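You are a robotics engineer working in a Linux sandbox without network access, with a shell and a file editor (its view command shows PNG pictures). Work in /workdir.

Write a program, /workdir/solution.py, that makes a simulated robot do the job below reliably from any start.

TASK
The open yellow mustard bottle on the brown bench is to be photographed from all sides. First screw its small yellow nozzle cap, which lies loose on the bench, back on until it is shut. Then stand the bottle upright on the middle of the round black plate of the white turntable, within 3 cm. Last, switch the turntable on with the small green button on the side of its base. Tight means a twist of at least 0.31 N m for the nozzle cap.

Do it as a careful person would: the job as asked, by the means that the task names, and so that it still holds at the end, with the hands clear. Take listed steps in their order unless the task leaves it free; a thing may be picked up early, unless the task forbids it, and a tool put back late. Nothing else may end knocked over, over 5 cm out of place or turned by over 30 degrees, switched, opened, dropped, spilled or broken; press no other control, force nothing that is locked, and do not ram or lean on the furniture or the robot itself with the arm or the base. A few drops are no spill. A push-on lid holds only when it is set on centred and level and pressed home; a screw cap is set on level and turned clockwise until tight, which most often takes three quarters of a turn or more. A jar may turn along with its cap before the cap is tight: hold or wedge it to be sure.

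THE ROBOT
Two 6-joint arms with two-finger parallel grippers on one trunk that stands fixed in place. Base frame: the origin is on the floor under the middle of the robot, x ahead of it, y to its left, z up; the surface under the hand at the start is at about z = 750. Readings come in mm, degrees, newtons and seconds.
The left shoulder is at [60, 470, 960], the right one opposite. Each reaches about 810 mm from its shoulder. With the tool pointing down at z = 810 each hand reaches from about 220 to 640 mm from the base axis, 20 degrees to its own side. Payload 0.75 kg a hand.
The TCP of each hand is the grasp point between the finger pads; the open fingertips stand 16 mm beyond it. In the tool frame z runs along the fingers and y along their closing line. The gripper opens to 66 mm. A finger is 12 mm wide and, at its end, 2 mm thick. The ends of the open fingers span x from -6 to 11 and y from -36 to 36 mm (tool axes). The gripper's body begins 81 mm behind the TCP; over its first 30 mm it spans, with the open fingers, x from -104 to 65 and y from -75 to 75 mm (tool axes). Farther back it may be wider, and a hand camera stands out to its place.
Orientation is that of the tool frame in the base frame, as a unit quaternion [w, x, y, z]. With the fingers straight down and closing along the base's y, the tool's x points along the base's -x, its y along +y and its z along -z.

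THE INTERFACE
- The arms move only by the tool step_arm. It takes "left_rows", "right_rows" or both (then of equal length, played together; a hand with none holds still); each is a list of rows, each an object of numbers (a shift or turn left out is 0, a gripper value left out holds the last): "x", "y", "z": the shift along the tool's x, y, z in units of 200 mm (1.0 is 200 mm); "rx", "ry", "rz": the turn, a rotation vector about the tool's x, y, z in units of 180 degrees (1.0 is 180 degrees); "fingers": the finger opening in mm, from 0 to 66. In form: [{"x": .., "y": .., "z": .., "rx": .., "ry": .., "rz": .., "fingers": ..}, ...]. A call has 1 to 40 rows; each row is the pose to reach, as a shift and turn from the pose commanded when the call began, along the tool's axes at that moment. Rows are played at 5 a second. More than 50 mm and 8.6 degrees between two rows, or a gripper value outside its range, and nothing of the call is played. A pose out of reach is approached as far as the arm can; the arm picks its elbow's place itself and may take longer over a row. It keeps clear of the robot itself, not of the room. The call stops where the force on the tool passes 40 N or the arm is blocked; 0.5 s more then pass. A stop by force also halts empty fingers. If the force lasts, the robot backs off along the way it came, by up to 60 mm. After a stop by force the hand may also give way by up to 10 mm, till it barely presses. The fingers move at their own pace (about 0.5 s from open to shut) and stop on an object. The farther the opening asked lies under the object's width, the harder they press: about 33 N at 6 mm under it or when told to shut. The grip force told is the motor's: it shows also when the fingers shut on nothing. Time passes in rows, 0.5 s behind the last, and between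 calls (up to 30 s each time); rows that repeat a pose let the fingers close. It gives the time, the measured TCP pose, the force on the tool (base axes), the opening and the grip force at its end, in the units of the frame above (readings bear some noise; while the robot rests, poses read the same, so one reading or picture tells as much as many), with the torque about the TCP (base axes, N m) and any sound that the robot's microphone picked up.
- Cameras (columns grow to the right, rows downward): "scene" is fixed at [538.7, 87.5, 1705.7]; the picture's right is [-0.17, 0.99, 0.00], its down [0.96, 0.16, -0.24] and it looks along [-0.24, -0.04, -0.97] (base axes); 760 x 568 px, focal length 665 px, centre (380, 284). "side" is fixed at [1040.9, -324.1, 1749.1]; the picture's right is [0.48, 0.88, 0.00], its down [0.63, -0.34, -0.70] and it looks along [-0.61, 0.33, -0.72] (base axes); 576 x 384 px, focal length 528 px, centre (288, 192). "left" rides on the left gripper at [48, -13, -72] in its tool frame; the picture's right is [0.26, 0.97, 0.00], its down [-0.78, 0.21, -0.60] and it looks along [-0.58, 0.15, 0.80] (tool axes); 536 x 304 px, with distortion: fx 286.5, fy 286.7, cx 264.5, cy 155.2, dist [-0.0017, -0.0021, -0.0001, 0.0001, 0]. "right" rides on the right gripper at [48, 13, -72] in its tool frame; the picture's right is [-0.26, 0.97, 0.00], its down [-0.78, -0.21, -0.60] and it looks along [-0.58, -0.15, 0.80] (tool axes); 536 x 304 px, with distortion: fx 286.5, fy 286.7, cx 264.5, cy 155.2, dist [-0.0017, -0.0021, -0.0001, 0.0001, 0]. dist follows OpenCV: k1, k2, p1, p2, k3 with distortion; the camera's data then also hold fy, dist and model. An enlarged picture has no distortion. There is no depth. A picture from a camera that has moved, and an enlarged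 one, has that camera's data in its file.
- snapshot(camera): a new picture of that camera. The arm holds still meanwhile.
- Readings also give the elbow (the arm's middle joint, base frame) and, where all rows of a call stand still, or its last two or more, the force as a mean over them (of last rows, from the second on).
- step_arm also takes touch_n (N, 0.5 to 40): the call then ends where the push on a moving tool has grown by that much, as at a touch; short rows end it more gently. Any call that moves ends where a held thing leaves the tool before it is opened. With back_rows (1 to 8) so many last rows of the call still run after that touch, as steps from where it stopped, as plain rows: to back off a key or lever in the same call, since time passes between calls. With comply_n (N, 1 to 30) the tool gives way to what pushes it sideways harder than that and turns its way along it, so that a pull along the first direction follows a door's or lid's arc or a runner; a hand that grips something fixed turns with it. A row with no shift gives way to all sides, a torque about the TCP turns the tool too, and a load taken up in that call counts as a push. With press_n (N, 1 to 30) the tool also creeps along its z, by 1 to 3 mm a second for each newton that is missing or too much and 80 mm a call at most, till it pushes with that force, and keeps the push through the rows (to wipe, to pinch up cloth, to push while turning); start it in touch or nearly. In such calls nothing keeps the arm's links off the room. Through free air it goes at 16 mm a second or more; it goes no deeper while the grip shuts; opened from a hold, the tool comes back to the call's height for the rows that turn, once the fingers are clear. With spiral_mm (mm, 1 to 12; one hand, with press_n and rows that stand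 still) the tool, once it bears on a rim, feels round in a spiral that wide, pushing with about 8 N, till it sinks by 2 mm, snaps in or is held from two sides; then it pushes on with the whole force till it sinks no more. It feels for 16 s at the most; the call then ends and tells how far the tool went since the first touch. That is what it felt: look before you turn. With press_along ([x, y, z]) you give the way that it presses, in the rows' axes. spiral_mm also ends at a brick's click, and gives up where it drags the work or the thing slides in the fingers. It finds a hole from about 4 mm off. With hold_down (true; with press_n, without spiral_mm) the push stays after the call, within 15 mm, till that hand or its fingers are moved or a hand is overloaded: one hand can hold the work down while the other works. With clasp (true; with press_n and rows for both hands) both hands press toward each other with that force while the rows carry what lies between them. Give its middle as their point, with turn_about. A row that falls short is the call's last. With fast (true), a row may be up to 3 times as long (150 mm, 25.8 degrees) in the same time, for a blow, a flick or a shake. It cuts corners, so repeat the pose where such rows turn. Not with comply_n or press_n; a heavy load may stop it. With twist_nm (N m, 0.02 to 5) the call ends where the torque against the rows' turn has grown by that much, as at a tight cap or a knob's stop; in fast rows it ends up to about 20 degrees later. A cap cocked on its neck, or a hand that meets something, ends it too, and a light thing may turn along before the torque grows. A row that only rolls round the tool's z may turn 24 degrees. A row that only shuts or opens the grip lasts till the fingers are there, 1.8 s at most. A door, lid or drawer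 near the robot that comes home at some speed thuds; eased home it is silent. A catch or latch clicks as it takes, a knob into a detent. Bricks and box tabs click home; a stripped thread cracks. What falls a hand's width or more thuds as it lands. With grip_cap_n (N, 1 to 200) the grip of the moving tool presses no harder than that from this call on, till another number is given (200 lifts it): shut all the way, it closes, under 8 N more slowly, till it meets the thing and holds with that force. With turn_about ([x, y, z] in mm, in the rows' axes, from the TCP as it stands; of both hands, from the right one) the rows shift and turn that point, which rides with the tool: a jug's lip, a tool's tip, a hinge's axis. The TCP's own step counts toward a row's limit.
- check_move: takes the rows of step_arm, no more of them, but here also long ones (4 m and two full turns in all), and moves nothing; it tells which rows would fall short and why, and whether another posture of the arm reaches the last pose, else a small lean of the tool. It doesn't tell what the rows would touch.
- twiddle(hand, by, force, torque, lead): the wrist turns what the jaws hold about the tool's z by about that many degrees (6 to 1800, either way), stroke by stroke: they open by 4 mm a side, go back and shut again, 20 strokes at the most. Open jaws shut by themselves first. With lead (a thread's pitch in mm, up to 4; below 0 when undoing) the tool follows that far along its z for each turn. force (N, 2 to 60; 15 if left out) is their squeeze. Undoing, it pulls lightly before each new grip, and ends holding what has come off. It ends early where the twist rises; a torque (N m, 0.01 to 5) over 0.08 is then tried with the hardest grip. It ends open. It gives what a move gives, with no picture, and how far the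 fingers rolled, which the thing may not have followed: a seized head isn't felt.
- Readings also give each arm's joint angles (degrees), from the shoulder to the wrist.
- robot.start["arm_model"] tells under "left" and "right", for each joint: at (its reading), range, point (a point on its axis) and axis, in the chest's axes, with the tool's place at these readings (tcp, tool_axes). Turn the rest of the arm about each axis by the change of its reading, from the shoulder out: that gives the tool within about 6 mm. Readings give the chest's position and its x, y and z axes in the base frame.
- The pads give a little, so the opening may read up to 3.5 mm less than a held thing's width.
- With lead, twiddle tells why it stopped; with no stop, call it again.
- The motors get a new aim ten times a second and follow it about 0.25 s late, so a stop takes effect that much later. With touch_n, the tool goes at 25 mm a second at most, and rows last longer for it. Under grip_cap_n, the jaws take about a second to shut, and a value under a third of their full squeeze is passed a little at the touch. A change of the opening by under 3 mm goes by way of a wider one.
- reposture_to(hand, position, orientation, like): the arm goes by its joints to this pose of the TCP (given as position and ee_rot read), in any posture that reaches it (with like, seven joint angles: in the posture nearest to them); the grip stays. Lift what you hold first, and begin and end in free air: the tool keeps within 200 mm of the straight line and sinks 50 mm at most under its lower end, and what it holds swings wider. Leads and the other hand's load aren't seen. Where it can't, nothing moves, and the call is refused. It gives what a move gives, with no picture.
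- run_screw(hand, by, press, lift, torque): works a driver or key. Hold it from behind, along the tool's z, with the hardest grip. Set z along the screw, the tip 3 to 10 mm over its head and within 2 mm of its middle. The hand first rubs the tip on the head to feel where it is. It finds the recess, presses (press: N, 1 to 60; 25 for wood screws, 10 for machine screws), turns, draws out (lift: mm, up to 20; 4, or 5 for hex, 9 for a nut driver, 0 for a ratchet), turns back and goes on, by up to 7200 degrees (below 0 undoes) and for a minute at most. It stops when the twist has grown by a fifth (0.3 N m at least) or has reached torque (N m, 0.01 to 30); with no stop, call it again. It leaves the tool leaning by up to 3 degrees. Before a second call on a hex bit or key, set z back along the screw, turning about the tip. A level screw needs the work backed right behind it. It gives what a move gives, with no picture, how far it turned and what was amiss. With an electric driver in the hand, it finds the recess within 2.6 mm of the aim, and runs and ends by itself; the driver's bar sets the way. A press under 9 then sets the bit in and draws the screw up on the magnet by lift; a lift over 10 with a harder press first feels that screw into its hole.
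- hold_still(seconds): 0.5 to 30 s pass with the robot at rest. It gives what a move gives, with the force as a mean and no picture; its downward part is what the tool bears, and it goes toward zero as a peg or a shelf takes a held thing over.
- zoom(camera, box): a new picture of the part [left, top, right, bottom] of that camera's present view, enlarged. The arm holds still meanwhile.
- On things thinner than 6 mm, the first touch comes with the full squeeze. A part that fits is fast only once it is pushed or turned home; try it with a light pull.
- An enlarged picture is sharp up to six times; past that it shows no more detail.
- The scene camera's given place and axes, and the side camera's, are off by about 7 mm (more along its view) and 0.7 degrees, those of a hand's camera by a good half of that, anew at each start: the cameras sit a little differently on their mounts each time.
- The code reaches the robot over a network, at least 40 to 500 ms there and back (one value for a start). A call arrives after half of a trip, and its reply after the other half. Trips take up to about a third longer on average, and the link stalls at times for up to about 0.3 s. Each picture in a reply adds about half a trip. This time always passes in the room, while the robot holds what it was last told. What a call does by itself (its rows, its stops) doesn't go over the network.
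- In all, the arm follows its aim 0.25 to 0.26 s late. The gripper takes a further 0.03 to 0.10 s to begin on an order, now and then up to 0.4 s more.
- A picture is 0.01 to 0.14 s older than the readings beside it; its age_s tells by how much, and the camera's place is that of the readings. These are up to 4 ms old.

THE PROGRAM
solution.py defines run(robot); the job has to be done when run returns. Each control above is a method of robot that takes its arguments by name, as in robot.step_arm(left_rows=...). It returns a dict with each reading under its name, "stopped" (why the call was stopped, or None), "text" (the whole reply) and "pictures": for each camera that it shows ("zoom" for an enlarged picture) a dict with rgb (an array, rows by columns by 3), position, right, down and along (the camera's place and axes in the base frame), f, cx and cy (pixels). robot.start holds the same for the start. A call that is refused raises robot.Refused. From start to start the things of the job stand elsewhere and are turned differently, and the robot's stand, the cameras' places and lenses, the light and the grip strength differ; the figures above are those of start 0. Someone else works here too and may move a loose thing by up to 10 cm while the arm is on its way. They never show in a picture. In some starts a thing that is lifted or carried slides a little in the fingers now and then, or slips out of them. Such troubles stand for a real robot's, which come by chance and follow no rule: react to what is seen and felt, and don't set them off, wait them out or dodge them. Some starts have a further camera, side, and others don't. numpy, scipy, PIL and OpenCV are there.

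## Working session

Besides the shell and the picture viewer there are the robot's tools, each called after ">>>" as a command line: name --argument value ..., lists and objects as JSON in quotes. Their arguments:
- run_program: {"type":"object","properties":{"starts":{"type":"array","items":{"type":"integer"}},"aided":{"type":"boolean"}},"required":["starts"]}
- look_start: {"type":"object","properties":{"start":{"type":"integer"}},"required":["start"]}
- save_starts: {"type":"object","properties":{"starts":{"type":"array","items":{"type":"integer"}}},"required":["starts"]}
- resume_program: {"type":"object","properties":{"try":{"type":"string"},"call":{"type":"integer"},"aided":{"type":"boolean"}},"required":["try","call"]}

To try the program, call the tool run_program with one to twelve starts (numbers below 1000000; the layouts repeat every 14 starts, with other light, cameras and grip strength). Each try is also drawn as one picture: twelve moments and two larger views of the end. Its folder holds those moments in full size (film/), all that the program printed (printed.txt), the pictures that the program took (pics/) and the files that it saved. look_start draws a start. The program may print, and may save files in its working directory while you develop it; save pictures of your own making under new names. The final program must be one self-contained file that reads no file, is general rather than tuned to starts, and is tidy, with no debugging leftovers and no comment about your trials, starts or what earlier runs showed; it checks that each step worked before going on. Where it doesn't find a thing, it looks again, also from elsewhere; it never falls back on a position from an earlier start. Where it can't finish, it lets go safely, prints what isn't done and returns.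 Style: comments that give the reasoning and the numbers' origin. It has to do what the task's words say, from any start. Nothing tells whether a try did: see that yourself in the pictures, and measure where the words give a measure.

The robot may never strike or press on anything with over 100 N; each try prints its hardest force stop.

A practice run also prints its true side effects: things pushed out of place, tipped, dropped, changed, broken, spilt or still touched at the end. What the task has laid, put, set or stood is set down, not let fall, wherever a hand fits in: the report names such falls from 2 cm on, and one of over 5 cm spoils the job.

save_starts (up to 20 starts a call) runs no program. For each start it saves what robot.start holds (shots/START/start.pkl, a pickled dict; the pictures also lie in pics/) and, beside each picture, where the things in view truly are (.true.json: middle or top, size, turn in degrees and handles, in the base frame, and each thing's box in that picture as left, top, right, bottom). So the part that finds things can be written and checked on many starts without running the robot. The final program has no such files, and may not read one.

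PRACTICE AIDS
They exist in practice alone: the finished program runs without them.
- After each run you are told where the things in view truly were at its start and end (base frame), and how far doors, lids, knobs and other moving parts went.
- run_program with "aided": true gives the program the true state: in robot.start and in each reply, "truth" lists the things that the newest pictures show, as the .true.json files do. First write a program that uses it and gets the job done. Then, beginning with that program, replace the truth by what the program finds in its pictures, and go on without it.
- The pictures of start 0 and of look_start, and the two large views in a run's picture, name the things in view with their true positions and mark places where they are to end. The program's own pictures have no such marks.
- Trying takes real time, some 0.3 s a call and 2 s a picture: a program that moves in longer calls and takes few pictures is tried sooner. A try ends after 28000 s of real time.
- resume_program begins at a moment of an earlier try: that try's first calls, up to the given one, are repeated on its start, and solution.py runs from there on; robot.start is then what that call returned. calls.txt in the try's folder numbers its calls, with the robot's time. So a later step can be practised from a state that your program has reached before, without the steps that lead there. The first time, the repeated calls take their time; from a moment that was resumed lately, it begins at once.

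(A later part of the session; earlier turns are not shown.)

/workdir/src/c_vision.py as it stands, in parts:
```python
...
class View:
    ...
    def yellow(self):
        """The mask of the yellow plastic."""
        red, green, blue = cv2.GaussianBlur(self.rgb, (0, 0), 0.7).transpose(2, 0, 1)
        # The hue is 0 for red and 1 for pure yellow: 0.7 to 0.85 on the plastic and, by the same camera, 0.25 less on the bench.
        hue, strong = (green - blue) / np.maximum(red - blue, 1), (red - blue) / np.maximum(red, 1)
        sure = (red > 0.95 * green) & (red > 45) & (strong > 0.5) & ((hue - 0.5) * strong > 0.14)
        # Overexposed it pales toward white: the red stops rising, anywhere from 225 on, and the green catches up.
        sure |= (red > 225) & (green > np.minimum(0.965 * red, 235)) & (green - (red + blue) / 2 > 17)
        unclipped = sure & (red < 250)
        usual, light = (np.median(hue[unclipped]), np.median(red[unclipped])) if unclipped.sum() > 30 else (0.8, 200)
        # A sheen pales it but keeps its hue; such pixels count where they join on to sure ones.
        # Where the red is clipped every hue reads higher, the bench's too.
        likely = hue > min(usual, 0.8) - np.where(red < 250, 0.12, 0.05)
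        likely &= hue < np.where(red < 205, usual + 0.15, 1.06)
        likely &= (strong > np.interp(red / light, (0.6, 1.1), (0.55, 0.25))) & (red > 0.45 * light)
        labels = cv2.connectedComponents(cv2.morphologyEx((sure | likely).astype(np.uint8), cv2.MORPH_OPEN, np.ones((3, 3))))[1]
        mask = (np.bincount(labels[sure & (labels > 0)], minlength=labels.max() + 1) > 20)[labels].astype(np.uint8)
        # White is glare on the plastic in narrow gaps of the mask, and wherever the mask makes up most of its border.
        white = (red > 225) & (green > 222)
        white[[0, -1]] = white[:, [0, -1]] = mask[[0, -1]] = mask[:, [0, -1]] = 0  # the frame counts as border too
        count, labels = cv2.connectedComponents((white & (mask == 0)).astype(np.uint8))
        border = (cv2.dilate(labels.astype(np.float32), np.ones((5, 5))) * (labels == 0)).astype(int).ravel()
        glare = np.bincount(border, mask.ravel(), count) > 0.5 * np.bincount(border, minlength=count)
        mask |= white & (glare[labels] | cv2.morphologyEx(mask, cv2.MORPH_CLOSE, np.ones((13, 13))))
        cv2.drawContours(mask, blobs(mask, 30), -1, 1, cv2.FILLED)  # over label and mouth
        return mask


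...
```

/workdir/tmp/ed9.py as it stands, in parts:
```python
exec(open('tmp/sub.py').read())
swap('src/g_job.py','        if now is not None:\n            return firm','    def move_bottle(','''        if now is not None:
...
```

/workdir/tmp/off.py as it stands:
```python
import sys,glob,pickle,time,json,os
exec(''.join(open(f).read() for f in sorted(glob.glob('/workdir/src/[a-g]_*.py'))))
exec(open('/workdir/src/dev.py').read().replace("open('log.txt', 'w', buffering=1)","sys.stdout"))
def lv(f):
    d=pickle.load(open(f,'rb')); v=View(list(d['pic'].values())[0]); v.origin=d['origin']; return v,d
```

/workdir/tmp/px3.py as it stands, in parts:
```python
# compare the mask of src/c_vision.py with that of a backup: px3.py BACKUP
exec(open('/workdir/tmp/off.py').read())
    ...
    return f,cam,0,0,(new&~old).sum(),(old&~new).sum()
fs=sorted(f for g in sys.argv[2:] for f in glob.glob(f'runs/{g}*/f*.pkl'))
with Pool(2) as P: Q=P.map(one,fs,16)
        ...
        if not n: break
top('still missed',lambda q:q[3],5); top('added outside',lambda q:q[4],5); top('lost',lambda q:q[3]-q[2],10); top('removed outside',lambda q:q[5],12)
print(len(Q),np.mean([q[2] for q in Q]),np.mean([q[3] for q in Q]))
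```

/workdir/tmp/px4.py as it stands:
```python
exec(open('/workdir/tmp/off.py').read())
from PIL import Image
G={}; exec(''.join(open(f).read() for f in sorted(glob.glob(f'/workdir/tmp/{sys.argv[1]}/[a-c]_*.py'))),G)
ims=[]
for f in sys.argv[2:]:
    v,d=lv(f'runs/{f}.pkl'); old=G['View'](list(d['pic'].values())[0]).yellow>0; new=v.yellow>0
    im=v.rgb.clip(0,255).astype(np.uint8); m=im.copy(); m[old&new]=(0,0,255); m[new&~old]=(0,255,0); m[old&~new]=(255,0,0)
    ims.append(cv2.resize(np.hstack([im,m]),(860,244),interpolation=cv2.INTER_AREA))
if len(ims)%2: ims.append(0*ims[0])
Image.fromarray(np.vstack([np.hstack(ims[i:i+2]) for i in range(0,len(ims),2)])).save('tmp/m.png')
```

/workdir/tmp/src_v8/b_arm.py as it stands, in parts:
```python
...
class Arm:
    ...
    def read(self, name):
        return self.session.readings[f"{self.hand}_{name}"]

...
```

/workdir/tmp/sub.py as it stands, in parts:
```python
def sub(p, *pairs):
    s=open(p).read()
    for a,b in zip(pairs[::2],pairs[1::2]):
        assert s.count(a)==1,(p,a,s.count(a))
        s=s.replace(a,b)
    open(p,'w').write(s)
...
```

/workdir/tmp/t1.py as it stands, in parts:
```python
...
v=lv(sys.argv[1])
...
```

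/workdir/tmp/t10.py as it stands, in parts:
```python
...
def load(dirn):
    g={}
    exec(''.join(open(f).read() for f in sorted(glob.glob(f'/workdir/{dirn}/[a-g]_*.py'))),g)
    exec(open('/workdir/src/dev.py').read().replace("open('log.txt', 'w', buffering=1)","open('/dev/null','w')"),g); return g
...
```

>>> run_program --starts '[206,207,208,209,210,211,212,213,214,215,216,217]'

```text
start 206: the program ran to its end; ended at 439 s after 273 calls; force stops 0; side effects: none; picture: runs/054_start206/film.png
truly, at the start (base frame, mm): mustard bottle middle [316.0, -46.0, 830.0], turned 180.0 degrees; photo turntable top [520.0, 200.0, 797.0], turned 0.0 degrees; turntable button middle [423.0, 142.0, 769.0], slid to -0.0 (shut 0.0, open 2.0); turntable plate middle [520.0, 200.0, 793.0], turned to -0.0 degrees (shut 0.0, open 90.0); nozzle cap middle [319.0, -130.0, 767.0], turned 180.0 degrees; photo turntable middle [520.0, 200.0, 768.0], turned -90.0 degrees; soup can middle [539.0, -230.0, 801.0], turned 180.0 degrees; battery pack middle [626.0, 200.0, 769.0], turned -90.0 degrees
truly, at the end (base frame, mm): mustard bottle middle [519.0, 194.0, 877.0], turned -120.0 degrees; photo turntable top [520.0, 200.0, 797.0], turned -52.0 degrees; turntable button middle [423.0, 142.0, 769.0], slid to -0.0 (shut 0.0, open 2.0); nozzle cap middle [519.0, 194.0, 966.0], turned 113.0 degrees
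truly, parts that move: turntable button slides from 0 (shut) to 2 (open) mm: -0 at the start, -0 to 1.4 on the way, -0 at the end; turntable plate turns from 0 (shut) to 90 (open) degrees: -0 at the start, -1.1 to 184 on the way, 184 at the end
Setback: the bottle slides in the fingers.

start 207: the program ran to its end; ended at 425 s after 241 calls; force stops 0; side effects: none; picture: runs/054_start207/film.png
truly, at the start (base frame, mm): mustard bottle middle [484.0, -122.0, 830.0], turned 180.0 degrees; photo turntable top [470.0, 100.0, 797.0], turned 0.0 degrees; turntable button middle [373.0, 42.0, 769.0], slid to -0.0 (shut 0.0, open 2.0); turntable plate middle [470.0, 100.0, 793.0], turned to -0.0 degrees (shut 0.0, open 90.0); photo turntable middle [470.0, 100.0, 768.0], turned -90.0 degrees; nozzle cap middle [341.0, -230.0, 767.0], turned 180.0 degrees; battery pack middle [576.0, 100.0, 769.0], turned -90.0 degrees; soup can middle [561.0, -330.0, 801.0], turned 180.0 degrees
truly, at the end (base frame, mm): mustard bottle middle [479.0, 96.0, 877.0], turned -76.0 degrees; photo turntable top [470.0, 100.0, 797.0], turned -16.0 degrees; turntable button middle [373.0, 42.0, 769.0], slid to -0.0 (shut 0.0, open 2.0)
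truly, parts that move: turntable button slides from 0 (shut) to 2 (open) mm: -0 at the start, -0 to 1.5 on the way, -0 at the end; turntable plate turns from 0 (shut) to 90 (open) degrees: -0 at the start, -0 to 200.9 on the way, 200.9 at the end

start 208: the program ran to its end; ended at 461 s after 322 calls; force stops 0; side effects: none; picture: runs/054_start208/film.png
truly, at the start (base frame, mm): mustard bottle middle [378.0, -150.0, 830.0], turned 180.0 degrees; photo turntable top [420.0, 100.0, 797.0], turned 0.0 degrees; turntable plate middle [420.0, 100.0, 793.0], turned to -0.0 degrees (shut 0.0, open 90.0); photo turntable middle [420.0, 100.0, 768.0], turned -90.0 degrees; nozzle cap middle [417.0, -230.0, 767.0], turned 180.0 degrees; battery pack middle [526.0, 100.0, 769.0], turned -90.0 degrees; soup can middle [637.0, -330.0, 801.0], turned 180.0 degrees
truly, at the end (base frame, mm): mustard bottle middle [423.0, 95.0, 877.0], turned -148.0 degrees; photo turntable top [420.0, 100.0, 797.0], turned -70.0 degrees; turntable button middle [323.0, 42.0, 769.0], slid to -0.0 (shut 0.0, open 2.0)
truly, parts that move: turntable plate turns from 0 (shut) to 90 (open) degrees: -0 at the start, -0.2 to 173.4 on the way, 173.4 at the end; turntable button slides from 0 (shut) to 2 (open) mm: -0 at the start, -0 to 1.2 on the way, -0 at the end

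start 209: the program ran to its end; ended at 361 s after 246 calls; force stops 0; side effects: none; picture: runs/054_start209/film.png
truly, at the start (base frame, mm): mustard bottle middle [377.0, 12.0, 830.0], turned 180.0 degrees; photo turntable top [570.0, 150.0, 797.0], turned 0.0 degrees; turntable button middle [473.0, 92.0, 769.0], slid to -0.0 (shut 0.0, open 2.0); nozzle cap middle [351.0, -180.0, 767.0], turned -180.0 degrees; soup can middle [571.0, -280.0, 801.0], turned 180.0 degrees; turntable plate middle [570.0, 150.0, 793.0], turned to -0.0 degrees (shut 0.0, open 90.0); photo turntable middle [570.0, 150.0, 768.0], turned -90.0 degrees
truly, at the end (base frame, mm): mustard bottle middle [569.0, 149.0, 877.0], turned 49.0 degrees; photo turntable top [570.0, 150.0, 797.0], turned -69.0 degrees; turntable button middle [473.0, 92.0, 769.0], slid to -0.0 (shut 0.0, open 2.0)
truly, parts that move: turntable button slides from 0 (shut) to 2 (open) mm: -0 at the start, -0 to 0.8 on the way, -0 at the end; turntable plate turns from 0 (shut) to 90 (open) degrees: -0 at the start, -0 to 179.7 on the way, 179.7 at the end

start 210: the program ran to its end; ended at 350 s after 172 calls; force stops 0; side effects: none; picture: runs/054_start210/film.png
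truly, at the start (base frame, mm): mustard bottle middle [573.0, 27.0, 830.0], turned 180.0 degrees; photo turntable top [470.0, 200.0, 797.0], turned 0.0 degrees; turntable button middle [373.0, 142.0, 769.0], slid to -0.0 (shut 0.0, open 2.0); nozzle cap middle [400.0, -98.0, 767.0], turned 180.0 degrees; turntable plate middle [470.0, 200.0, 793.0], turned to -0.0 degrees (shut 0.0, open 90.0); photo turntable middle [470.0, 200.0, 768.0], turned -90.0 degrees; soup can middle [620.0, -198.0, 801.0], turned 180.0 degrees; battery pack middle [576.0, 200.0, 769.0], turned -90.0 degrees
truly, at the end (base frame, mm): mustard bottle middle [573.0, 27.0, 830.0], turned 180.0 degrees; photo turntable top [470.0, 200.0, 797.0], turned 0.0 degrees; turntable button middle [373.0, 142.0, 769.0], slid to -0.0 (shut 0.0, open 2.0); turntable plate middle [470.0, 200.0, 793.0], turned to -0.0 degrees (shut 0.0, open 90.0); nozzle cap middle [400.0, -98.0, 767.0], turned 180.0 degrees; photo turntable middle [470.0, 200.0, 768.0], turned -90.0 degrees; battery pack middle [576.0, 200.0, 769.0], turned -90.0 degrees; soup can middle [620.0, -198.0, 801.0], turned 180.0 degrees
truly, parts that move: turntable button slides from 0 (shut) to 2 (open) mm: -0 at the start, -0 to -0 on the way, -0 at the end; turntable plate turns from 0 (shut) to 90 (open) degrees: -0 at the start, -0 to -0 on the way, -0 at the end
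Setback: the left camera does not find the bottle.
Setback: the left camera does not find the bottle.
Setback: the left camera does not find the bottle.
Setback: the left camera does not find the bottle.
Setback: the left camera does not find the bottle.
Setback: the left camera does not find the bottle.
Setback: the left camera does not find the bottle.
Setback: the left camera does not find the bottle.
Setback: the left camera does not find the bottle.
Setback: the left camera does not find the bottle.
Setback: the left camera does not find the bottle.
Setback: the left camera does not find the bottle.
Setback: the left camera does not find the bottle.
Setback: the left camera does not find the bottle.
Setback: the left camera does not find the bottle.
Setback: the left camera does not find the bottle.
Setback: the left camera does not find the bottle.
Setback: the left camera does not find the bottle.
Setback: the left camera does not find the bottle.
Setback: the left camera does not find the bottle.
Not done: the cap is not screwed tight.
Not done: the bottle is not on the plate's middle.
Not done: the turntable is not switched on.

start 211: the program ran to its end; ended at 456 s after 270 calls; force stops 0; side effects: none; picture: runs/054_start211/film.png
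truly, at the start (base frame, mm): mustard bottle middle [444.0, -171.0, 830.0], turned 180.0 degrees; photo turntable top [470.0, 100.0, 797.0], turned 0.0 degrees; turntable button middle [373.0, 42.0, 769.0], slid to -0.0 (shut 0.0, open 2.0); soup can middle [519.0, -330.0, 801.0], turned 180.0 degrees; turntable plate middle [470.0, 100.0, 793.0], turned to -0.0 degrees (shut 0.0, open 90.0); photo turntable middle [470.0, 100.0, 768.0], turned -90.0 degrees; nozzle cap middle [299.0, -230.0, 767.0], turned 180.0 degrees; battery pack middle [576.0, 100.0, 769.0], turned -90.0 degrees
truly, at the end (base frame, mm): mustard bottle middle [471.0, 98.0, 877.0], turned -99.0 degrees; photo turntable top [470.0, 100.0, 797.0], turned -18.0 degrees; turntable button middle [373.0, 42.0, 769.0], slid to -0.0 (shut 0.0, open 2.0); soup can middle [519.0, -330.0, 801.0], turned 180.0 degrees
truly, parts that move: turntable button slides from 0 (shut) to 2 (open) mm: -0 at the start, -0 to 1 on the way, -0 at the end; turntable plate turns from 0 (shut) to 90 (open) degrees: -0 at the start, -0 to 196.2 on the way, 196.2 at the end
Setback: the bottle slides in the fingers.

start 212: the program ran to its end; ended at 520 s after 301 calls; force stops 0; side effects: none; picture: runs/054_start212/film.png
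truly, at the start (base frame, mm): mustard bottle middle [510.0, -114.0, 830.0], turned 180.0 degrees; photo turntable top [470.0, 150.0, 797.0], turned 0.0 degrees; turntable button middle [373.0, 92.0, 769.0], slid to -0.0 (shut 0.0, open 2.0); nozzle cap middle [400.0, -100.0, 767.0], turned 180.0 degrees; turntable plate middle [470.0, 150.0, 793.0], turned to -0.0 degrees (shut 0.0, open 90.0); photo turntable middle [470.0, 150.0, 768.0], turned -90.0 degrees; soup can middle [620.0, -200.0, 801.0], turned 180.0 degrees; battery pack middle [576.0, 150.0, 769.0], turned -90.0 degrees
truly, at the end (base frame, mm): mustard bottle middle [481.0, 142.0, 877.0], turned -80.0 degrees; photo turntable top [470.0, 150.0, 797.0], turned -13.0 degrees; turntable button middle [373.0, 92.0, 769.0], slid to -0.0 (shut 0.0, open 2.0); nozzle cap middle [481.0, 142.0, 966.0], turned 119.0 degrees
truly, parts that move: turntable button slides from 0 (shut) to 2 (open) mm: -0 at the start, -0 to 1.3 on the way, -0 at the end; turntable plate turns from 0 (shut) to 90 (open) degrees: -0 at the start, -0.1 to 199 on the way, 199 at the end

start 213: the program ran to its end; ended at 428 s after 262 calls; force stops 0; side effects: none; picture: runs/054_start213/film.png
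truly, at the start (base frame, mm): mustard bottle middle [420.0, 56.0, 830.0], turned 180.0 degrees; photo turntable top [420.0, 200.0, 797.0], turned 0.0 degrees; turntable button middle [323.0, 142.0, 769.0], slid to -0.0 (shut 0.0, open 2.0); turntable plate middle [420.0, 200.0, 793.0], turned to -0.0 degrees (shut 0.0, open 90.0); photo turntable middle [420.0, 200.0, 768.0], turned -90.0 degrees; nozzle cap middle [350.0, -188.0, 767.0], turned 180.0 degrees; battery pack middle [526.0, 200.0, 769.0], turned -90.0 degrees
truly, at the end (base frame, mm): mustard bottle middle [424.0, 189.0, 877.0], turned 79.0 degrees; photo turntable top [420.0, 200.0, 797.0], turned -50.0 degrees; turntable button middle [323.0, 142.0, 769.0], slid to -0.0 (shut 0.0, open 2.0); nozzle cap middle [424.0, 189.0, 966.0], turned 75.0 degrees
truly, parts that move: turntable button slides from 0 (shut) to 2 (open) mm: -0 at the start, -0 to 1 on the way, -0 at the end; turntable plate turns from 0 (shut) to 90 (open) degrees: -0 at the start, -0.9 to 178.2 on the way, 178.2 at the end

start 214: the program ran to its end; ended at 522 s after 297 calls; force stops 0; side effects: none; picture: runs/054_start214/film.png
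truly, at the start (base frame, mm): mustard bottle middle [563.0, -51.0, 830.0], turned 180.0 degrees; photo turntable top [470.0, 200.0, 797.0], turned 0.0 degrees; turntable button middle [373.0, 142.0, 769.0], slid to -0.0 (shut 0.0, open 2.0); nozzle cap middle [400.0, -99.0, 767.0], turned -180.0 degrees; turntable plate middle [470.0, 200.0, 793.0], turned to -0.0 degrees (shut 0.0, open 90.0); photo turntable middle [470.0, 200.0, 768.0], turned -90.0 degrees; soup can middle [620.0, -199.0, 801.0], turned 180.0 degrees; battery pack middle [576.0, 200.0, 769.0], turned -90.0 degrees
truly, at the end (base frame, mm): mustard bottle middle [481.0, 203.0, 877.0], turned -40.0 degrees; photo turntable top [470.0, 200.0, 797.0], turned 20.0 degrees; turntable button middle [373.0, 142.0, 769.0], slid to -0.0 (shut 0.0, open 2.0); nozzle cap middle [481.0, 203.0, 966.0], turned 162.0 degrees
truly, parts that move: turntable button slides from 0 (shut) to 2 (open) mm: -0 at the start, -0 to 1.5 on the way, -0 at the end; turntable plate turns from 0 (shut) to 90 (open) degrees: -0 at the start, -0.1 to 224.9 on the way, 224.9 at the end

start 215: the program ran to its end; ended at 395 s after 257 calls; force stops 0; side effects: none; picture: runs/054_start215/film.png
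truly, at the start (base frame, mm): mustard bottle middle [370.0, 26.0, 830.0], turned 180.0 degrees; photo turntable top [520.0, 200.0, 797.0], turned 0.0 degrees; turntable button middle [423.0, 142.0, 769.0], slid to -0.0 (shut 0.0, open 2.0); nozzle cap middle [308.0, -130.0, 767.0], turned -180.0 degrees; turntable plate middle [520.0, 200.0, 793.0], turned to -0.0 degrees (shut 0.0, open 90.0); soup can middle [528.0, -230.0, 801.0], turned 180.0 degrees; photo turntable middle [520.0, 200.0, 768.0], turned -90.0 degrees; battery pack middle [626.0, 200.0, 769.0], turned -90.0 degrees
truly, at the end (base frame, mm): mustard bottle middle [522.0, 195.0, 877.0], turned 67.0 degrees; photo turntable top [520.0, 200.0, 797.0], turned -56.0 degrees; turntable button middle [423.0, 142.0, 769.0], slid to -0.0 (shut 0.0, open 2.0); nozzle cap middle [522.0, 195.0, 966.0], turned 32.0 degrees
truly, parts that move: turntable button slides from 0 (shut) to 2 (open) mm: -0 at the start, -0 to 1.5 on the way, -0 at the end; turntable plate turns from 0 (shut) to 90 (open) degrees: -0 at the start, -1.1 to 182.3 on the way, 182.3 at the end

start 216: the program ran to its end; ended at 398 s after 243 calls; force stops 0; side effects: none; picture: runs/054_start216/film.png
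truly, at the start (base frame, mm): mustard bottle middle [389.0, -147.0, 830.0], turned 180.0 degrees; photo turntable top [470.0, 150.0, 797.0], turned 0.0 degrees; turntable button middle [373.0, 92.0, 769.0], slid to -0.0 (shut 0.0, open 2.0); turntable plate middle [470.0, 150.0, 793.0], turned to -0.0 degrees (shut 0.0, open 90.0); photo turntable middle [470.0, 150.0, 768.0], turned -90.0 degrees; nozzle cap middle [400.0, -245.0, 767.0], turned 180.0 degrees; battery pack middle [576.0, 150.0, 769.0], turned -90.0 degrees
truly, at the end (base frame, mm): mustard bottle middle [476.0, 138.0, 877.0], turned -87.0 degrees; photo turntable top [470.0, 150.0, 797.0], turned -35.0 degrees; turntable button middle [373.0, 92.0, 769.0], slid to -0.0 (shut 0.0, open 2.0)
truly, parts that move: turntable button slides from 0 (shut) to 2 (open) mm: -0 at the start, -0 to 1.5 on the way, -0 at the end; turntable plate turns from 0 (shut) to 90 (open) degrees: -0 at the start, -0.4 to 188.4 on the way, 188.4 at the end

start 217: the program ran to its end; ended at 372 s after 244 calls; force stops 0; side effects: none; picture: runs/054_start217/film.png
truly, at the start (base frame, mm): mustard bottle middle [391.0, -55.0, 830.0], turned 180.0 degrees; photo turntable top [470.0, 150.0, 797.0], turned 0.0 degrees; turntable button middle [373.0, 92.0, 769.0], slid to -0.0 (shut 0.0, open 2.0); nozzle cap middle [287.0, -180.0, 767.0], turned 180.0 degrees; soup can middle [507.0, -280.0, 801.0], turned 180.0 degrees; turntable plate middle [470.0, 150.0, 793.0], turned to -0.0 degrees (shut 0.0, open 90.0); photo turntable middle [470.0, 150.0, 768.0], turned -90.0 degrees; battery pack middle [576.0, 150.0, 769.0], turned -90.0 degrees
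truly, at the end (base frame, mm): mustard bottle middle [476.0, 148.0, 877.0], turned -106.0 degrees; photo turntable top [470.0, 150.0, 797.0], turned -53.0 degrees; turntable button middle [373.0, 92.0, 769.0], slid to -0.0 (shut 0.0, open 2.0); soup can middle [507.0, -280.0, 801.0], turned 180.0 degrees; nozzle cap middle [476.0, 148.0, 966.0], turned 157.0 degrees
truly, parts that move: turntable button slides from 0 (shut) to 2 (open) mm: -0 at the start, -0 to 1 on the way, -0 at the end; turntable plate turns from 0 (shut) to 90 (open) degrees: -0 at the start, -0.2 to 184.6 on the way, 184.6 at the end
```

```bash
cd /workdir && head -50 runs/054_start210/log.txt | cut -c1-170; grep -n "move " runs/054_start210/log.txt | cut -c1-100 | head -22; ls runs/054_start210/f*.png | head -8
```

```text
[2]    mv r [ 262.4 -519.7 1077.1] err [ 2.4  0.3 -2.9] [0.2 1.  0.1] q [-14 -28 113   0  96   1] 66.0 
[4]    mv l [ 262.7  519.  1076.7] err [ 2.7 -1.  -3.3] [-0.2  1.3  0.1] q [-13 -28 113   0  96   2] 66.2 
[6] survey (array([574.,  31., 750.]), 1) (array([401., -93., 750.]), 0) (array([471., 204., 797.]), 0)  38
[6] capping margin -150.0
[6] better 11.0
[6] move left 10 1 80 30 [290.   0. 750.] -94
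[7]    mv l [ 448.4   31.2 1051.1] err [ 0.5  1.7 -8.9] [0.6 0.5 0.1] q [ 66  30  81  92 -65 -73] 66.2 
[8]    mv l [448.   28.6 868.7] err [ 0.1 -0.9  0.4] [ 0.4  0.4 -0.1] q [ 67  49  85  82 -66 -47] 66.2 
[9]     fit bottle []
[9] SETBACK the left camera does not find the bottle
[10]    mv l [448.2  28.9 869.1] err [ 0.3 -0.6  0.8] [-0.5 -0.2  0.2] q [ 67  49  84  81 -67 -46] 66.2 
[12]    mv l [ 263.7  519.6 1076. ] err [ 3.7 -0.4 -4. ] [-0.5  1.  -0.3] q [-14 -28 113   0  95   1] 66.2 
[13] survey (array([574.,  31., 750.]), 1) (array([401., -93., 750.]), 0) (array([471., 204., 797.]), 0)  37
[13] capping margin -150.0
[13] better 11.0
[13] move left 10 1 80 30 [290.   0. 750.] -94
[14]    mv l [ 448.6   30.9 1051.7] err [ 0.7  1.5 -8.3] [ 0.8  0.5 -0.3] q [ 66  29  81  92 -65 -73] 66.2 
[15]    mv l [447.5  28.8 868. ] err [-0.4 -0.6 -0.3] [-0.1 -0.2  0.2] q [ 67  49  84  81 -67 -46] 66.2 
[16]     fit bottle []
[16] SETBACK the left camera does not find the bottle
[17]    mv l [447.8  27.3 868. ] err [-0.1 -2.1 -0.3] [-0.  -0.  -0.2] q [ 67  49  84  81 -67 -46] 66.2 
[19]    mv l [ 263.9  519.6 1076.1] err [ 3.9 -0.4 -3.9] [-0.2  0.8 -0.3] q [-14 -28 113   0  95   1] 66.2 
[20] survey (array([574.,  31., 750.]), 1) (array([401., -93., 750.]), 0) (array([471., 204., 797.]), 0)  37
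[20] capping margin -150.0
[20] better 7.0
[20] move left 55 1 80 30 [290.   0. 750.] -94
[21]    mv l [ 444.8   31.7 1050.5] err [-1.4  2.2 -9.5] [ 1.3  1.3 -0. ] q [ 58  36  44 -29  82  58] 66.2 
[22]    mv l [445.6  28.4 885.4] err [-0.6 -1.1 -0.3] [-0.1  0.1 -0.5] q [ 58  40  71 -36  55  76] 66.2 
[23]     fit bottle []
[23] SETBACK the left camera does not find the bottle
[24]    mv l [446.7  30.5 885.4] err [ 0.5  1.  -0.3] [ 0.1 -0.2  0.3] q [ 58  40  71 -37  56  77] 66.2 
[26]    mv l [ 263.9  520.9 1076.8] err [ 3.9  0.9 -3.2] [ 0.1  0.9 -0.3] q [-14 -28 113   0  95   1] 66.2 
[27] survey (array([574.,  31., 750.]), 1) (array([401., -93., 750.]), 0) (array([471., 204., 797.]), 0)  38
[27] capping margin -150.0
[27] better 7.0
[27] move left 55 1 80 30 [290.   0. 750.] -94
[28]    mv l [ 445.2   31.3 1050.5] err [-1.   2.1 -9.5] [ 0.9  1.4 -0.2] q [ 58  36  44 -29  82  58] 66.2 
[29]    mv l [443.9  27.9 886.3] err [-2.3 -1.3  0.6] [ 0.2 -0.2 -0. ] q [ 59  40  71 -37  56  77] 66.2 
[30]     fit bottle [0.88, 0.88] [569.1  18.9 751.7] up [0.6 1. ] hd -1
[31]    mv l [472.7  22.9 861.8] err [-0.2 -0.2 -0.8] [ 0.2 -0.1  0.1] q [ 56  45  65 -35  53  73] 66.2 
[32]     fit bottle [0.88, 0.88] [568.4  19.5 751.7] up [1.2 1.1] hd -2
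[33]    mv l [503.7  26.  853. ] err [ 0.8 -0.  -0. ] [-0.1 -0.2 -0.2] q [ 53  48  61 -32  52  67] 66.2 
[34]     fit bottle []
[34] SETBACK the left camera does not find the bottle
[35]    mv l [444.   29.3 880.2] err [-2.2  0.1 -5.5] [ 0.7  0.2 -0.1] q [ 59  40  71 -37  56  76] 66.2 
[37]    mv l [ 263.9  520.8 1076.9] err [ 3.9  0.8 -3.1] [-0.   0.9  0.1] q [-14 -28 113   0  95   1] 66.2 
[38] survey (array([574.,  31., 750.]), 1) (array([401., -93., 750.]), 0) (array([471., 204., 797.]), 0)  37
[38] capping margin -151.0
[38] better 1.0
[38] move left 55 1 80 30 [290.   0. 750.] -94
6:[6] move left 10 1 80 30 [290.   0. 750.] -94
16:[13] move left 10 1 80 30 [290.   0. 750.] -94
26:[20] move left 55 1 80 30 [290.   0. 750.] -94
36:[27] move left 55 1 80 30 [290.   0. 750.] -94
50:[38] move left 55 1 80 30 [290.   0. 750.] -94
62:[47] move left 10 1 40 30 [290.   0. 750.] -94
72:[54] move left 40 1 80 140 [290.   0. 750.] -94
84:[63] move left 40 1 80 140 [290.   0. 750.] -94
96:[72] move left 55 1 80 30 [290.   0. 750.] -94
108:[81] move left 10 1 40 30 [290.   0. 750.] -94
118:[88] move left 55 1 80 30 [290.   0. 750.] -94
130:[97] move left 10 1 40 30 [290.   0. 750.] -94
140:[104] move left 55 1 80 30 [290.   0. 750.] -94
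157:[117] move left 10 1 40 30 [290.   0. 750.] -94
167:[124] move left 55 1 80 30 [290.   0. 750.] -94
179:[133] move left 10 1 40 30 [290.   0. 750.] -94
189:[140] move left 55 1 80 30 [290.   0. 750.] -94
203:[151] move left 10 1 40 30 [290.   0. 750.] -94
213:[158] move left 55 1 80 30 [290.   0. 750.] -94
225:[167] move left 10 1 40 30 [290.   0. 750.] -94
runs/054_start210/f006.png
runs/054_start210/f009.png
runs/054_start210/f013.png
runs/054_start210/f016.png
runs/054_start210/f020.png
runs/054_start210/f023.png
runs/054_start210/f027.png
runs/054_start210/f030.png
```

```bash
cd /workdir && python3 tmp/px4.py src_v8 054_start210/f009 054_start210/f023 054_start210/f030 054_start210/f034 054_start210/f058 054_start210/f060 2>&1 | tail -1; ls runs/054_start210/f*.pkl | tr '\n' ' ' | sed 's/runs\/054_start210\///g'
```

```text
FileNotFoundError: [Errno 2] No such file or directory: 'runs/054_start210/f058.pkl'
f006.pkl f009.pkl f013.pkl f016.pkl f020.pkl f023.pkl f027.pkl f030.pkl f032.pkl f034.pkl f038.pkl f041.pkl f043.pkl f047.pkl f050.pkl f054.pkl f057.pkl f059.pkl f063.pkl f066.pkl f068.pkl f072.pkl f075.pkl f077.pkl f081.pkl f084.pkl f088.pkl f091.pkl f093.pkl f097.pkl f100.pkl f104.pkl f107.pkl f109.pkl f111.pkl f113.pkl f117.pkl f120.pkl f124.pkl f127.pkl f129.pkl f133.pkl f136.pkl f140.pkl f143.pkl f145.pkl f147.pkl f151.pkl f154.pkl f158.pkl f161.pkl f163.pkl f167.pkl f170.pkl 
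```

```bash
cd /workdir && python3 tmp/px4.py src_v8 054_start210/f009 054_start210/f023 054_start210/f030 054_start210/f034 054_start210/f059 054_start210/f113
```

```text
(no output)
```

View /workdir/tmp/m.png

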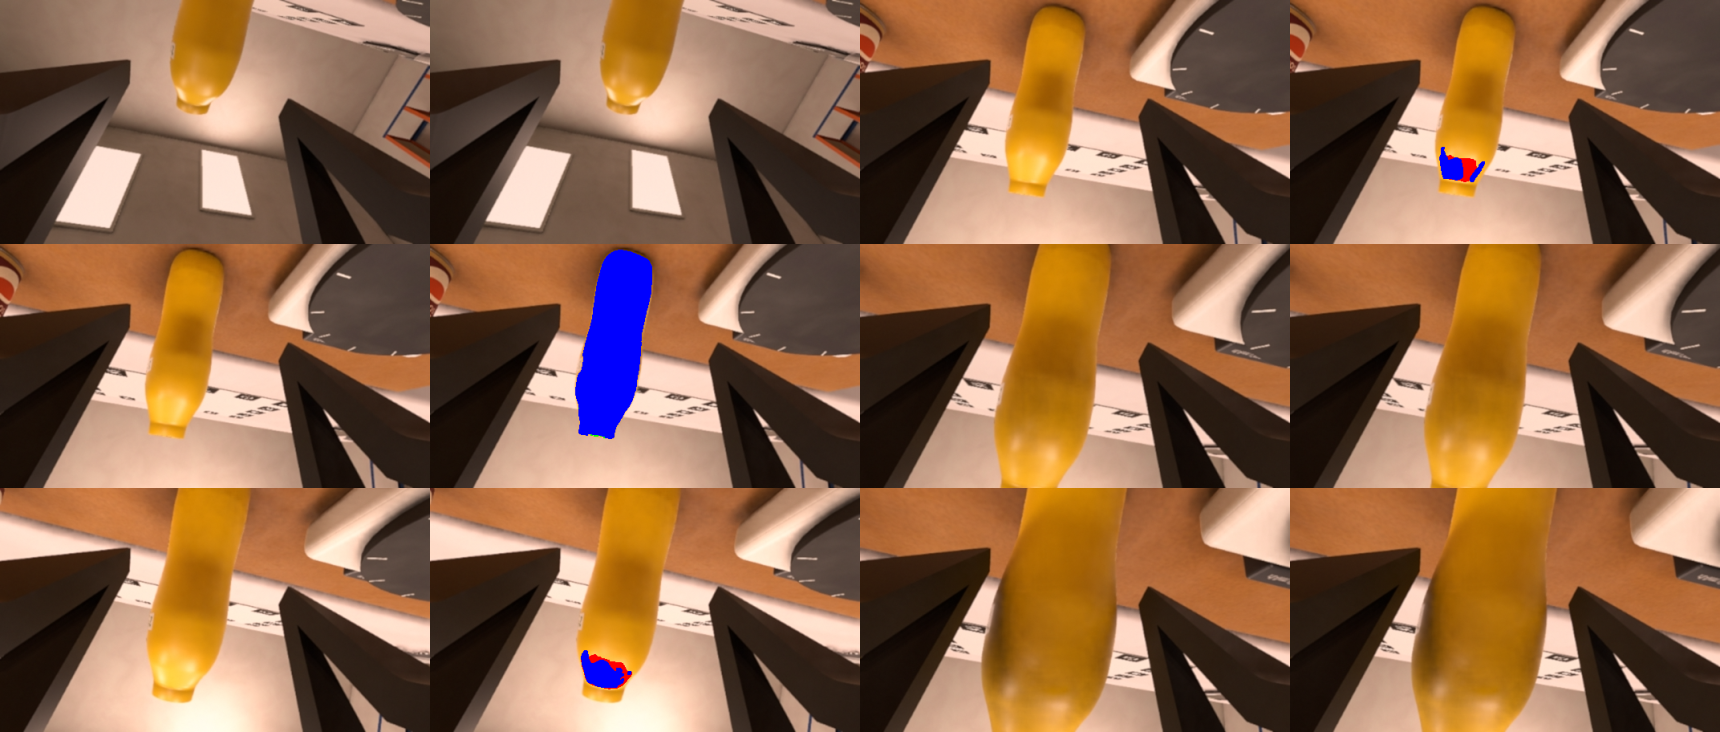

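```bash
cd /workdir && ls runs | cut -d_ -f1 | uniq -c | tail -22 | awk '{printf "%s:%s ",$2,$1}'; echo; for r in 040 042 044 046 048; do ls runs/${r}_*/f*.pkl 2>/dev/null | wc -l; done; df -h /workdir | tail -1; time python3 tmp/px1.py 04 05 2>&1 | tail -2
```

```text
033:1 034:10 035:12 036:3 037:4 038:1 039:1 040:12 041:3 042:12 043:3 044:12 045:8 046:8 047:6 048:6 049:12 050:12 051:12 052:12 053:12 054:12 
763
771
930
176
174
/dev/vda        252G   15G   67G  19% /
6312
real	0m22.668s
user	0m23.905s
sys	0m5.791s
```

```bash
cd /workdir && cat > tmp/wb1.py <<'E'
# per picture: plastic colour and several neutral estimates
exec(open('/workdir/tmp/off.py').read())
from multiprocessing import Pool
cv2.setNumThreads(1)
S=pickle.load(open('tmp/sil.pkl','rb'))
def one(r):
    f,kind,png=r; v,d=lv(f); cam=list(d['pic'])[0]; m=cv2.imdecode(png,0)
    rgb=cv2.GaussianBlur(v.rgb,(0,0),0.7); R,G,B=rgb.transpose(2,0,1)+0.5
    inner=(cv2.erode(m,np.ones((7,7)))>0)&(R>70)&(R<248)&(B<0.5*R)&(G>0.5*R)
    if inner.sum()<200: return None
    pl=np.median((R/G)[inner]),np.median((B/G)[inner]),np.median(((G-B)/(R-B))[inner])
    hi,lo=rgb.max(-1),rgb.min(-1); out=[]
    for a,b,s in ((15,250,0.35),(100,250,0.35),(15,90,0.4),(150,250,0.35)):
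        n=(hi>a)&(hi<b)&(lo>(1-s)*hi)
        out+= [np.median((R/G)[n]),np.median((B/G)[n]),n.mean()] if n.sum()>50 else [np.nan]*3
    return f,cam,pl,out
with Pool(2) as P: Q=[q for q in P.map(one,S[::2],16) if q]
pickle.dump(Q,open('tmp/wb.pkl','wb'))
E
time python3 tmp/wb1.py; cat > tmp/wb2.py <<'E'
import pickle,numpy as np,collections
Q=pickle.load(open('tmp/wb.pkl','rb')); np.set_printoptions(precision=3,suppress=True,linewidth=200)
P=np.array([q[2] for q in Q]); N=np.array([q[3] for q in Q]).reshape(len(Q),-1,3)
pc=(0,0.5,2,10,50,90,98,99.5,100)
print('plastic r/g',np.percentile(P[:,0],pc)); print('hue',np.percentile(P[:,2],pc)); print('b/g',np.percentile(P[:,1],pc))
for k in range(N.shape[1]):
    ok=np.isfinite(N[:,k,0]); r=P[ok,0]/N[ok,k,0]
    print(k,ok.mean(),'neutral r/g',np.percentile(N[ok,k,0],pc),'\n   corrected',np.percentile(r,pc),r.std(),P[:,0].std(),'corr',np.corrcoef(P[ok,0],N[ok,k,0])[0,1], '\n   b/g',np.percentile(N[ok,k,1],pc))
g=collections.defaultdict(list)
for q in Q: g[q[0].split('/')[1].split('start')[1],q[1]].append((*q[2],*q[3][:2],*q[3][6:8]))
rows=sorted(((np.median(v,0),np.std(v,0),k) for k,v in g.items()),key=lambda r:r[0][2])
print(len(rows))
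for r in rows[:8]+rows[-6:]: print(r[2],r[0],r[1][[2,3,5]])
E
python3 tmp/wb2.py
```

```text
plastic r/g [1.064 1.105 1.164 1.22  1.297 1.415 1.477 1.518 1.569]
hue [0.589 0.62  0.631 0.664 0.74  0.79  0.822 0.861 0.894]
b/g [0.022 0.053 0.069 0.098 0.152 0.209 0.293 0.364 0.462]
0 0.9987236758136566 neutral r/g [0.95  1.018 1.029 1.046 1.09  1.145 1.184 1.214 1.261] 
   corrected [0.972 0.998 1.057 1.104 1.181 1.309 1.37  1.391 1.412] 0.08058767641781873 0.07703124 corr 0.04884222557697746 
   b/g [0.768 0.799 0.81  0.832 0.877 0.927 0.964 0.981 1.018]
1 0.955966815571155 neutral r/g [0.948 0.992 1.008 1.025 1.061 1.115 1.155 1.177 1.243] 
   corrected [0.975 1.026 1.083 1.131 1.222 1.341 1.385 1.404 1.421] 0.07555206692581509 0.07703124 corr 0.21810509483936372 
   b/g [0.677 0.756 0.778 0.809 0.904 0.971 0.995 1.011 1.027]
2 1.0 neutral r/g [0.963 1.028 1.048 1.076 1.133 1.194 1.23  1.253 1.306] 
   corrected [0.954 0.978 1.033 1.075 1.139 1.241 1.282 1.32  1.361] 0.06524200928203576 0.07703124 corr 0.3975274783504359 
   b/g [0.72  0.746 0.759 0.789 0.846 0.905 0.941 0.968 1.001]
3 0.9189534141671984 neutral r/g [0.961 0.994 1.008 1.024 1.056 1.102 1.149 1.175 1.243] 
   corrected [0.977 1.051 1.091 1.153 1.226 1.342 1.388 1.406 1.427] 0.07084237496173411 0.07703124 corr 0.34354369142554547 
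   b/g [0.673 0.772 0.797 0.856 0.92  0.978 0.998 1.014 1.038]
237
('113', 'left') [1.507 0.162 0.619 1.169 0.869 1.207 0.854] [0.021 0.014 0.021]
('210', 'left') [1.566 0.064 0.62  1.242 0.87  1.246 0.882] [0.003 0.003 0.002]
('174', 'left') [1.489 0.144 0.622 1.176 0.857 1.206 0.853] [0.018 0.003 0.012]
('179', 'left') [1.453 0.181 0.634 1.089 0.902 1.153 0.866] [0.031 0.009 0.044]
('158', 'left') [1.475 0.156 0.635 1.088 0.857 1.164 0.814] [0.029 0.007 0.037]
('181', 'left') [1.485 0.128 0.635 1.19  0.844 1.237 0.831] [0.004 0.    0.012]
('182', 'left') [1.47  0.133 0.644 1.174 0.851 1.221 0.822] [0.024 0.011 0.026]
('135', 'left') [1.451 0.144 0.647 1.116 0.853 1.169 0.821] [0.029 0.009 0.047]
('187', 'right') [1.204 0.174 0.803 1.056 0.903 1.066 0.893] [0.014 0.03  0.034]
('166', 'right') [1.199 0.191 0.805 1.04  0.95  1.081 0.905] [0.047 0.038 0.043]
('161', 'scene') [1.199 0.216 0.806 1.014 0.964 1.013 0.961] [0. 0. 0.]
('122', 'right') [1.157 0.28  0.826 1.082 0.85  1.1   0.835] [0.037 0.028 0.029]
('126', 'right') [1.165 0.244 0.829 1.058 0.935 1.065 0.927] [0.023 0.034 0.035]
('193', 'scene') [1.14  0.267 0.845 0.95  1.018 0.963 0.993] [0. 0. 0.]/workdir/tmp/wb1.py:11: RuntimeWarning: divide by zero encountered in divide
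  pl=np.median((R/G)[inner]),np.median((B/G)[inner]),np.median(((G-B)/(R-B))[inner])
/workdir/tmp/wb1.py:11: RuntimeWarning: invalid value encountered in divide
  pl=np.median((R/G)[inner]),np.median((B/G)[inner]),np.median(((G-B)/(R-B))[inner])
/workdir/tmp/wb1.py:11: RuntimeWarning: divide by zero encountered in divide
  pl=np.median((R/G)[inner]),np.median((B/G)[inner]),np.median(((G-B)/(R-B))[inner])
/workdir/tmp/wb1.py:11: RuntimeWarning: invalid value encountered in divide
  pl=np.median((R/G)[inner]),np.median((B/G)[inner]),np.median(((G-B)/(R-B))[inner])

real	0m30.548s
user	0m58.533s
sys	0m1.275s
```

```bash
cd /workdir && cat > tmp/wb3.py <<'E'
# hue/strength maps: in how many (start,camera) pairs does a colour occur outside the plastic; and each picture's plastic colour
exec(open('/workdir/tmp/off.py').read())
from multiprocessing import Pool
import collections
cv2.setNumThreads(1)
S={r[0]:r for r in pickle.load(open('tmp/sil.pkl','rb'))}
def one(f):
    v,d=lv(f); cam=list(d['pic'])[0]
    if 'start210' in f and cam=='left' and f not in S: return None
    R,G,B=cv2.GaussianBlur(v.rgb,(0,0),0.7).transpose(2,0,1)
    hue,strong=(G-B)/np.maximum(R-B,1),(R-B)/np.maximum(R,1)
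    m=v.yellow.copy(); pl=None
    if f in S:
        s=cv2.imdecode(S[f][2],0); m|=s
        inner=(cv2.erode(s,np.ones((7,7)))>0)&(R>70)&(R<250)&(strong>0.5)
        if inner.sum()>200: pl=np.median(hue[inner]),np.median(strong[inner])
    out=(cv2.dilate(m,np.ones((15,15)))==0)&(R>45)&(R<250)
    H=np.histogram2d(hue[out],strong[out],bins=(60,50),range=((0.3,0.9),(0.5,1.0)))[0]
    return f,cam,pl,H>=15
fs=sorted(f for g in sys.argv[1:] for f in glob.glob(f'runs/{g}*/f*.pkl'))[::2]
with Pool(2) as P: Q=[q for q in P.map(one,fs,16) if q]
pickle.dump(Q,open('tmp/wb3.pkl','wb'))
g=collections.defaultdict(lambda:np.zeros((60,50),bool))
for f,cam,pl,H in Q: g[f.split('/')[1].split('start')[1],cam]|=H
T=sum(x.astype(int) for x in g.values())
im=np.zeros((60,50,3),np.uint8)+255
im[T>0]=(230,200,200); im[T>1]=(220,150,150); im[T>5]=(200,80,80); im[T>30]=(120,0,0)
im=cv2.resize(im,(1000,720),interpolation=cv2.INTER_NEAREST)
xy=lambda h,s:(int((s-0.5)*2000),int((h-0.3)*1200))
for f,cam,pl,H in Q:
    if pl: cv2.circle(im,xy(*pl),2,{'left':(0,0,255),'right':(0,160,0)}.get(cam,(0,0,0)),-1)
for lim in (0.14,0.08):
    for s in np.arange(0.5,1,0.003): cv2.circle(im,xy(0.5+lim/s,s),1,(0,0,0),-1)
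for h in np.arange(0.3,0.9,0.1): cv2.putText(im,f'hue {h:.1f}',(2,xy(h,0.5)[1]+12),0,0.5,(0,0,0))
for s in np.arange(0.6,1,0.1): cv2.putText(im,f'|s {s:.1f}',(xy(0.9,s)[0],710),0,0.5,(0,0,0))
Image.fromarray(im).save('tmp/m.png')
E
time python3 tmp/wb3.py 04 05
```

```text
real	0m47.523s
user	1m16.096s
sys	0m16.674s
```

View /workdir/tmp/m.png

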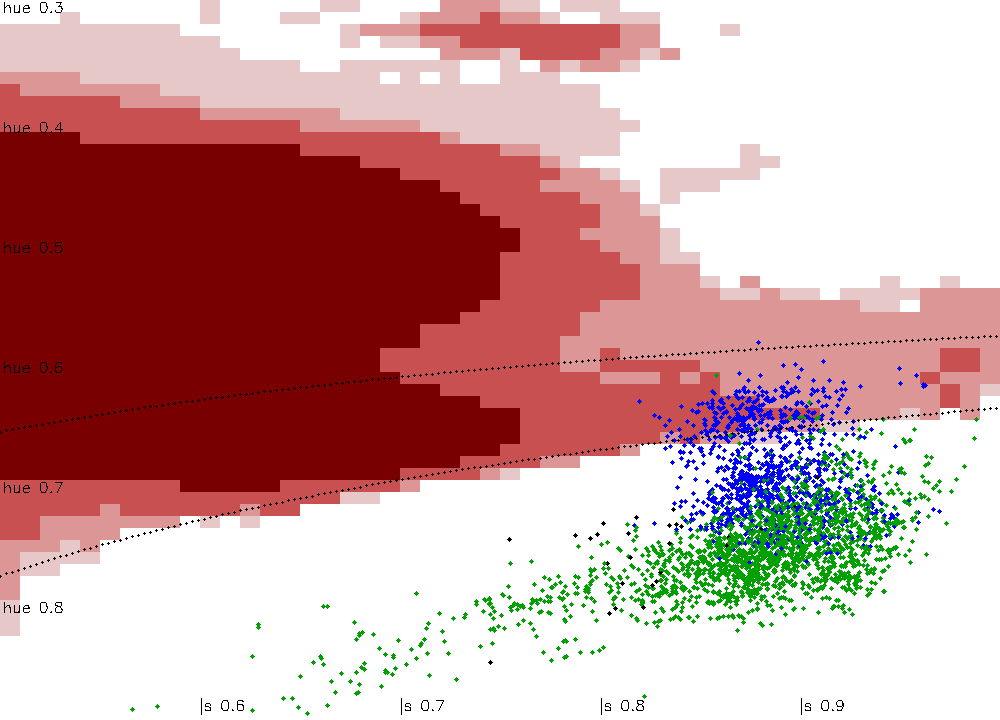

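```bash
cd /workdir && cp -r src tmp/src_v9 && python3 - <<'E'
exec(open('tmp/sub.py').read())
sub('src/c_vision.py',
"""        # The hue is 0 for red and 1 for pure yellow: 0.7 to 0.85 on the plastic and, by the same camera, 0.25 less on the bench.
""","""        # The hue is 0 for red and 1 for pure yellow: 0.7 to 0.85 on the plastic and, by the same camera, 0.25 less on the bench.
""",
"""        # Overexposed it pales""","""        # In shade or under a pink cast its hue sinks to 0.58, but its colour is then stronger than the bench's ever is.
        sure |= (red > 45) & (strong > 0.84) & (abs(hue - 0.65) < 0.12)
        # Overexposed it pales""",
"likely = hue > min(usual, 0.8) - np.where(red < 250, 0.12, 0.05)","likely = hue > np.clip(usual, 0.66, 0.8) - np.where(red < 250, 0.12, 0.05)")
E
sed -i "s/top('added outside',lambda q:q\[4\],5)/top('added outside',lambda q:q[4],16)/; s/top('removed outside',lambda q:q\[5\],12)/top('removed outside',lambda q:q[5],4)/; s/q\[3\]-q\[2\],10)/q[3]-q[2],6)/" tmp/px3.py; time python3 tmp/px3.py src_v9 04 05
```

```text
still missed
   052_start182/f020 left 0.19 0.19 33 0
   045_start147/f257 right 0.15 0.14 22 0
   051_start181/f208 left 0.08 0.1 2212 0
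   044_start138/f075 right 0.11 0.09 7 0
   049_start150/f252 left 0.08 0.07 510 0
added outside
   051_start174/f193 left 0 0 75996 0
   052_start182/f191 left 0 0 71082 549
   040_start113/f159 left 0 0 66963 312
   051_start181/f200 left 0 0 58266 0
   054_start210/f113 left 0 0 39711 0
   040_start112/f025 left 0 0 7774 0
   040_start117/f174 left 0 0 7501 0
   054_start216/f177 left 0 0 7189 9240
   049_start152/f247 right 0 0 6925 0
   042_start129/f071 right 0.0 0.0 6017 0
   044_start140/f024 left 0 0 5167 0
   045_start139/f252 left 0 0 5153 3
   041_start122/f227 left 0 0 4571 2
   042_start124/f175 left 0.02 0.01 4062 0
   047_start145/f153 right 0 0 3774 0
   040_start115/f073 right 0.0 0.0 3581 0
lost
   051_start181/f208 left 0.08 0.1 2212 0
   052_start182/f026 left 0.11 0.13 121 0
   051_start174/f171 left 0.02 0.04 294 0
   050_start170/f284 left 0.0 0.01 0 3
   053_start201/f210 left 0.01 0.01 4 5
   053_start202/f200 left 0.02 0.03 0 330
removed outside
   050_start167/f393 left 0.03 0.02 246 14877
   052_start189/f212 left 0 0 1585 14722
   040_start117/f178 left 0 0 7018 11564
   054_start216/f191 left 0 0 159 10243
9119 0.005543265481093023 0.005356803741716754
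real	2m5.251s
user	3m25.355s
sys	0m39.398s
```

```bash
cd /workdir && python3 tmp/px4.py src_v9 051_start174/f193 040_start113/f159 040_start112/f025 054_start216/f177 049_start152/f247 042_start129/f071 042_start124/f175 051_start181/f208 050_start167/f393 052_start189/f212
```

```text
(no output)
```

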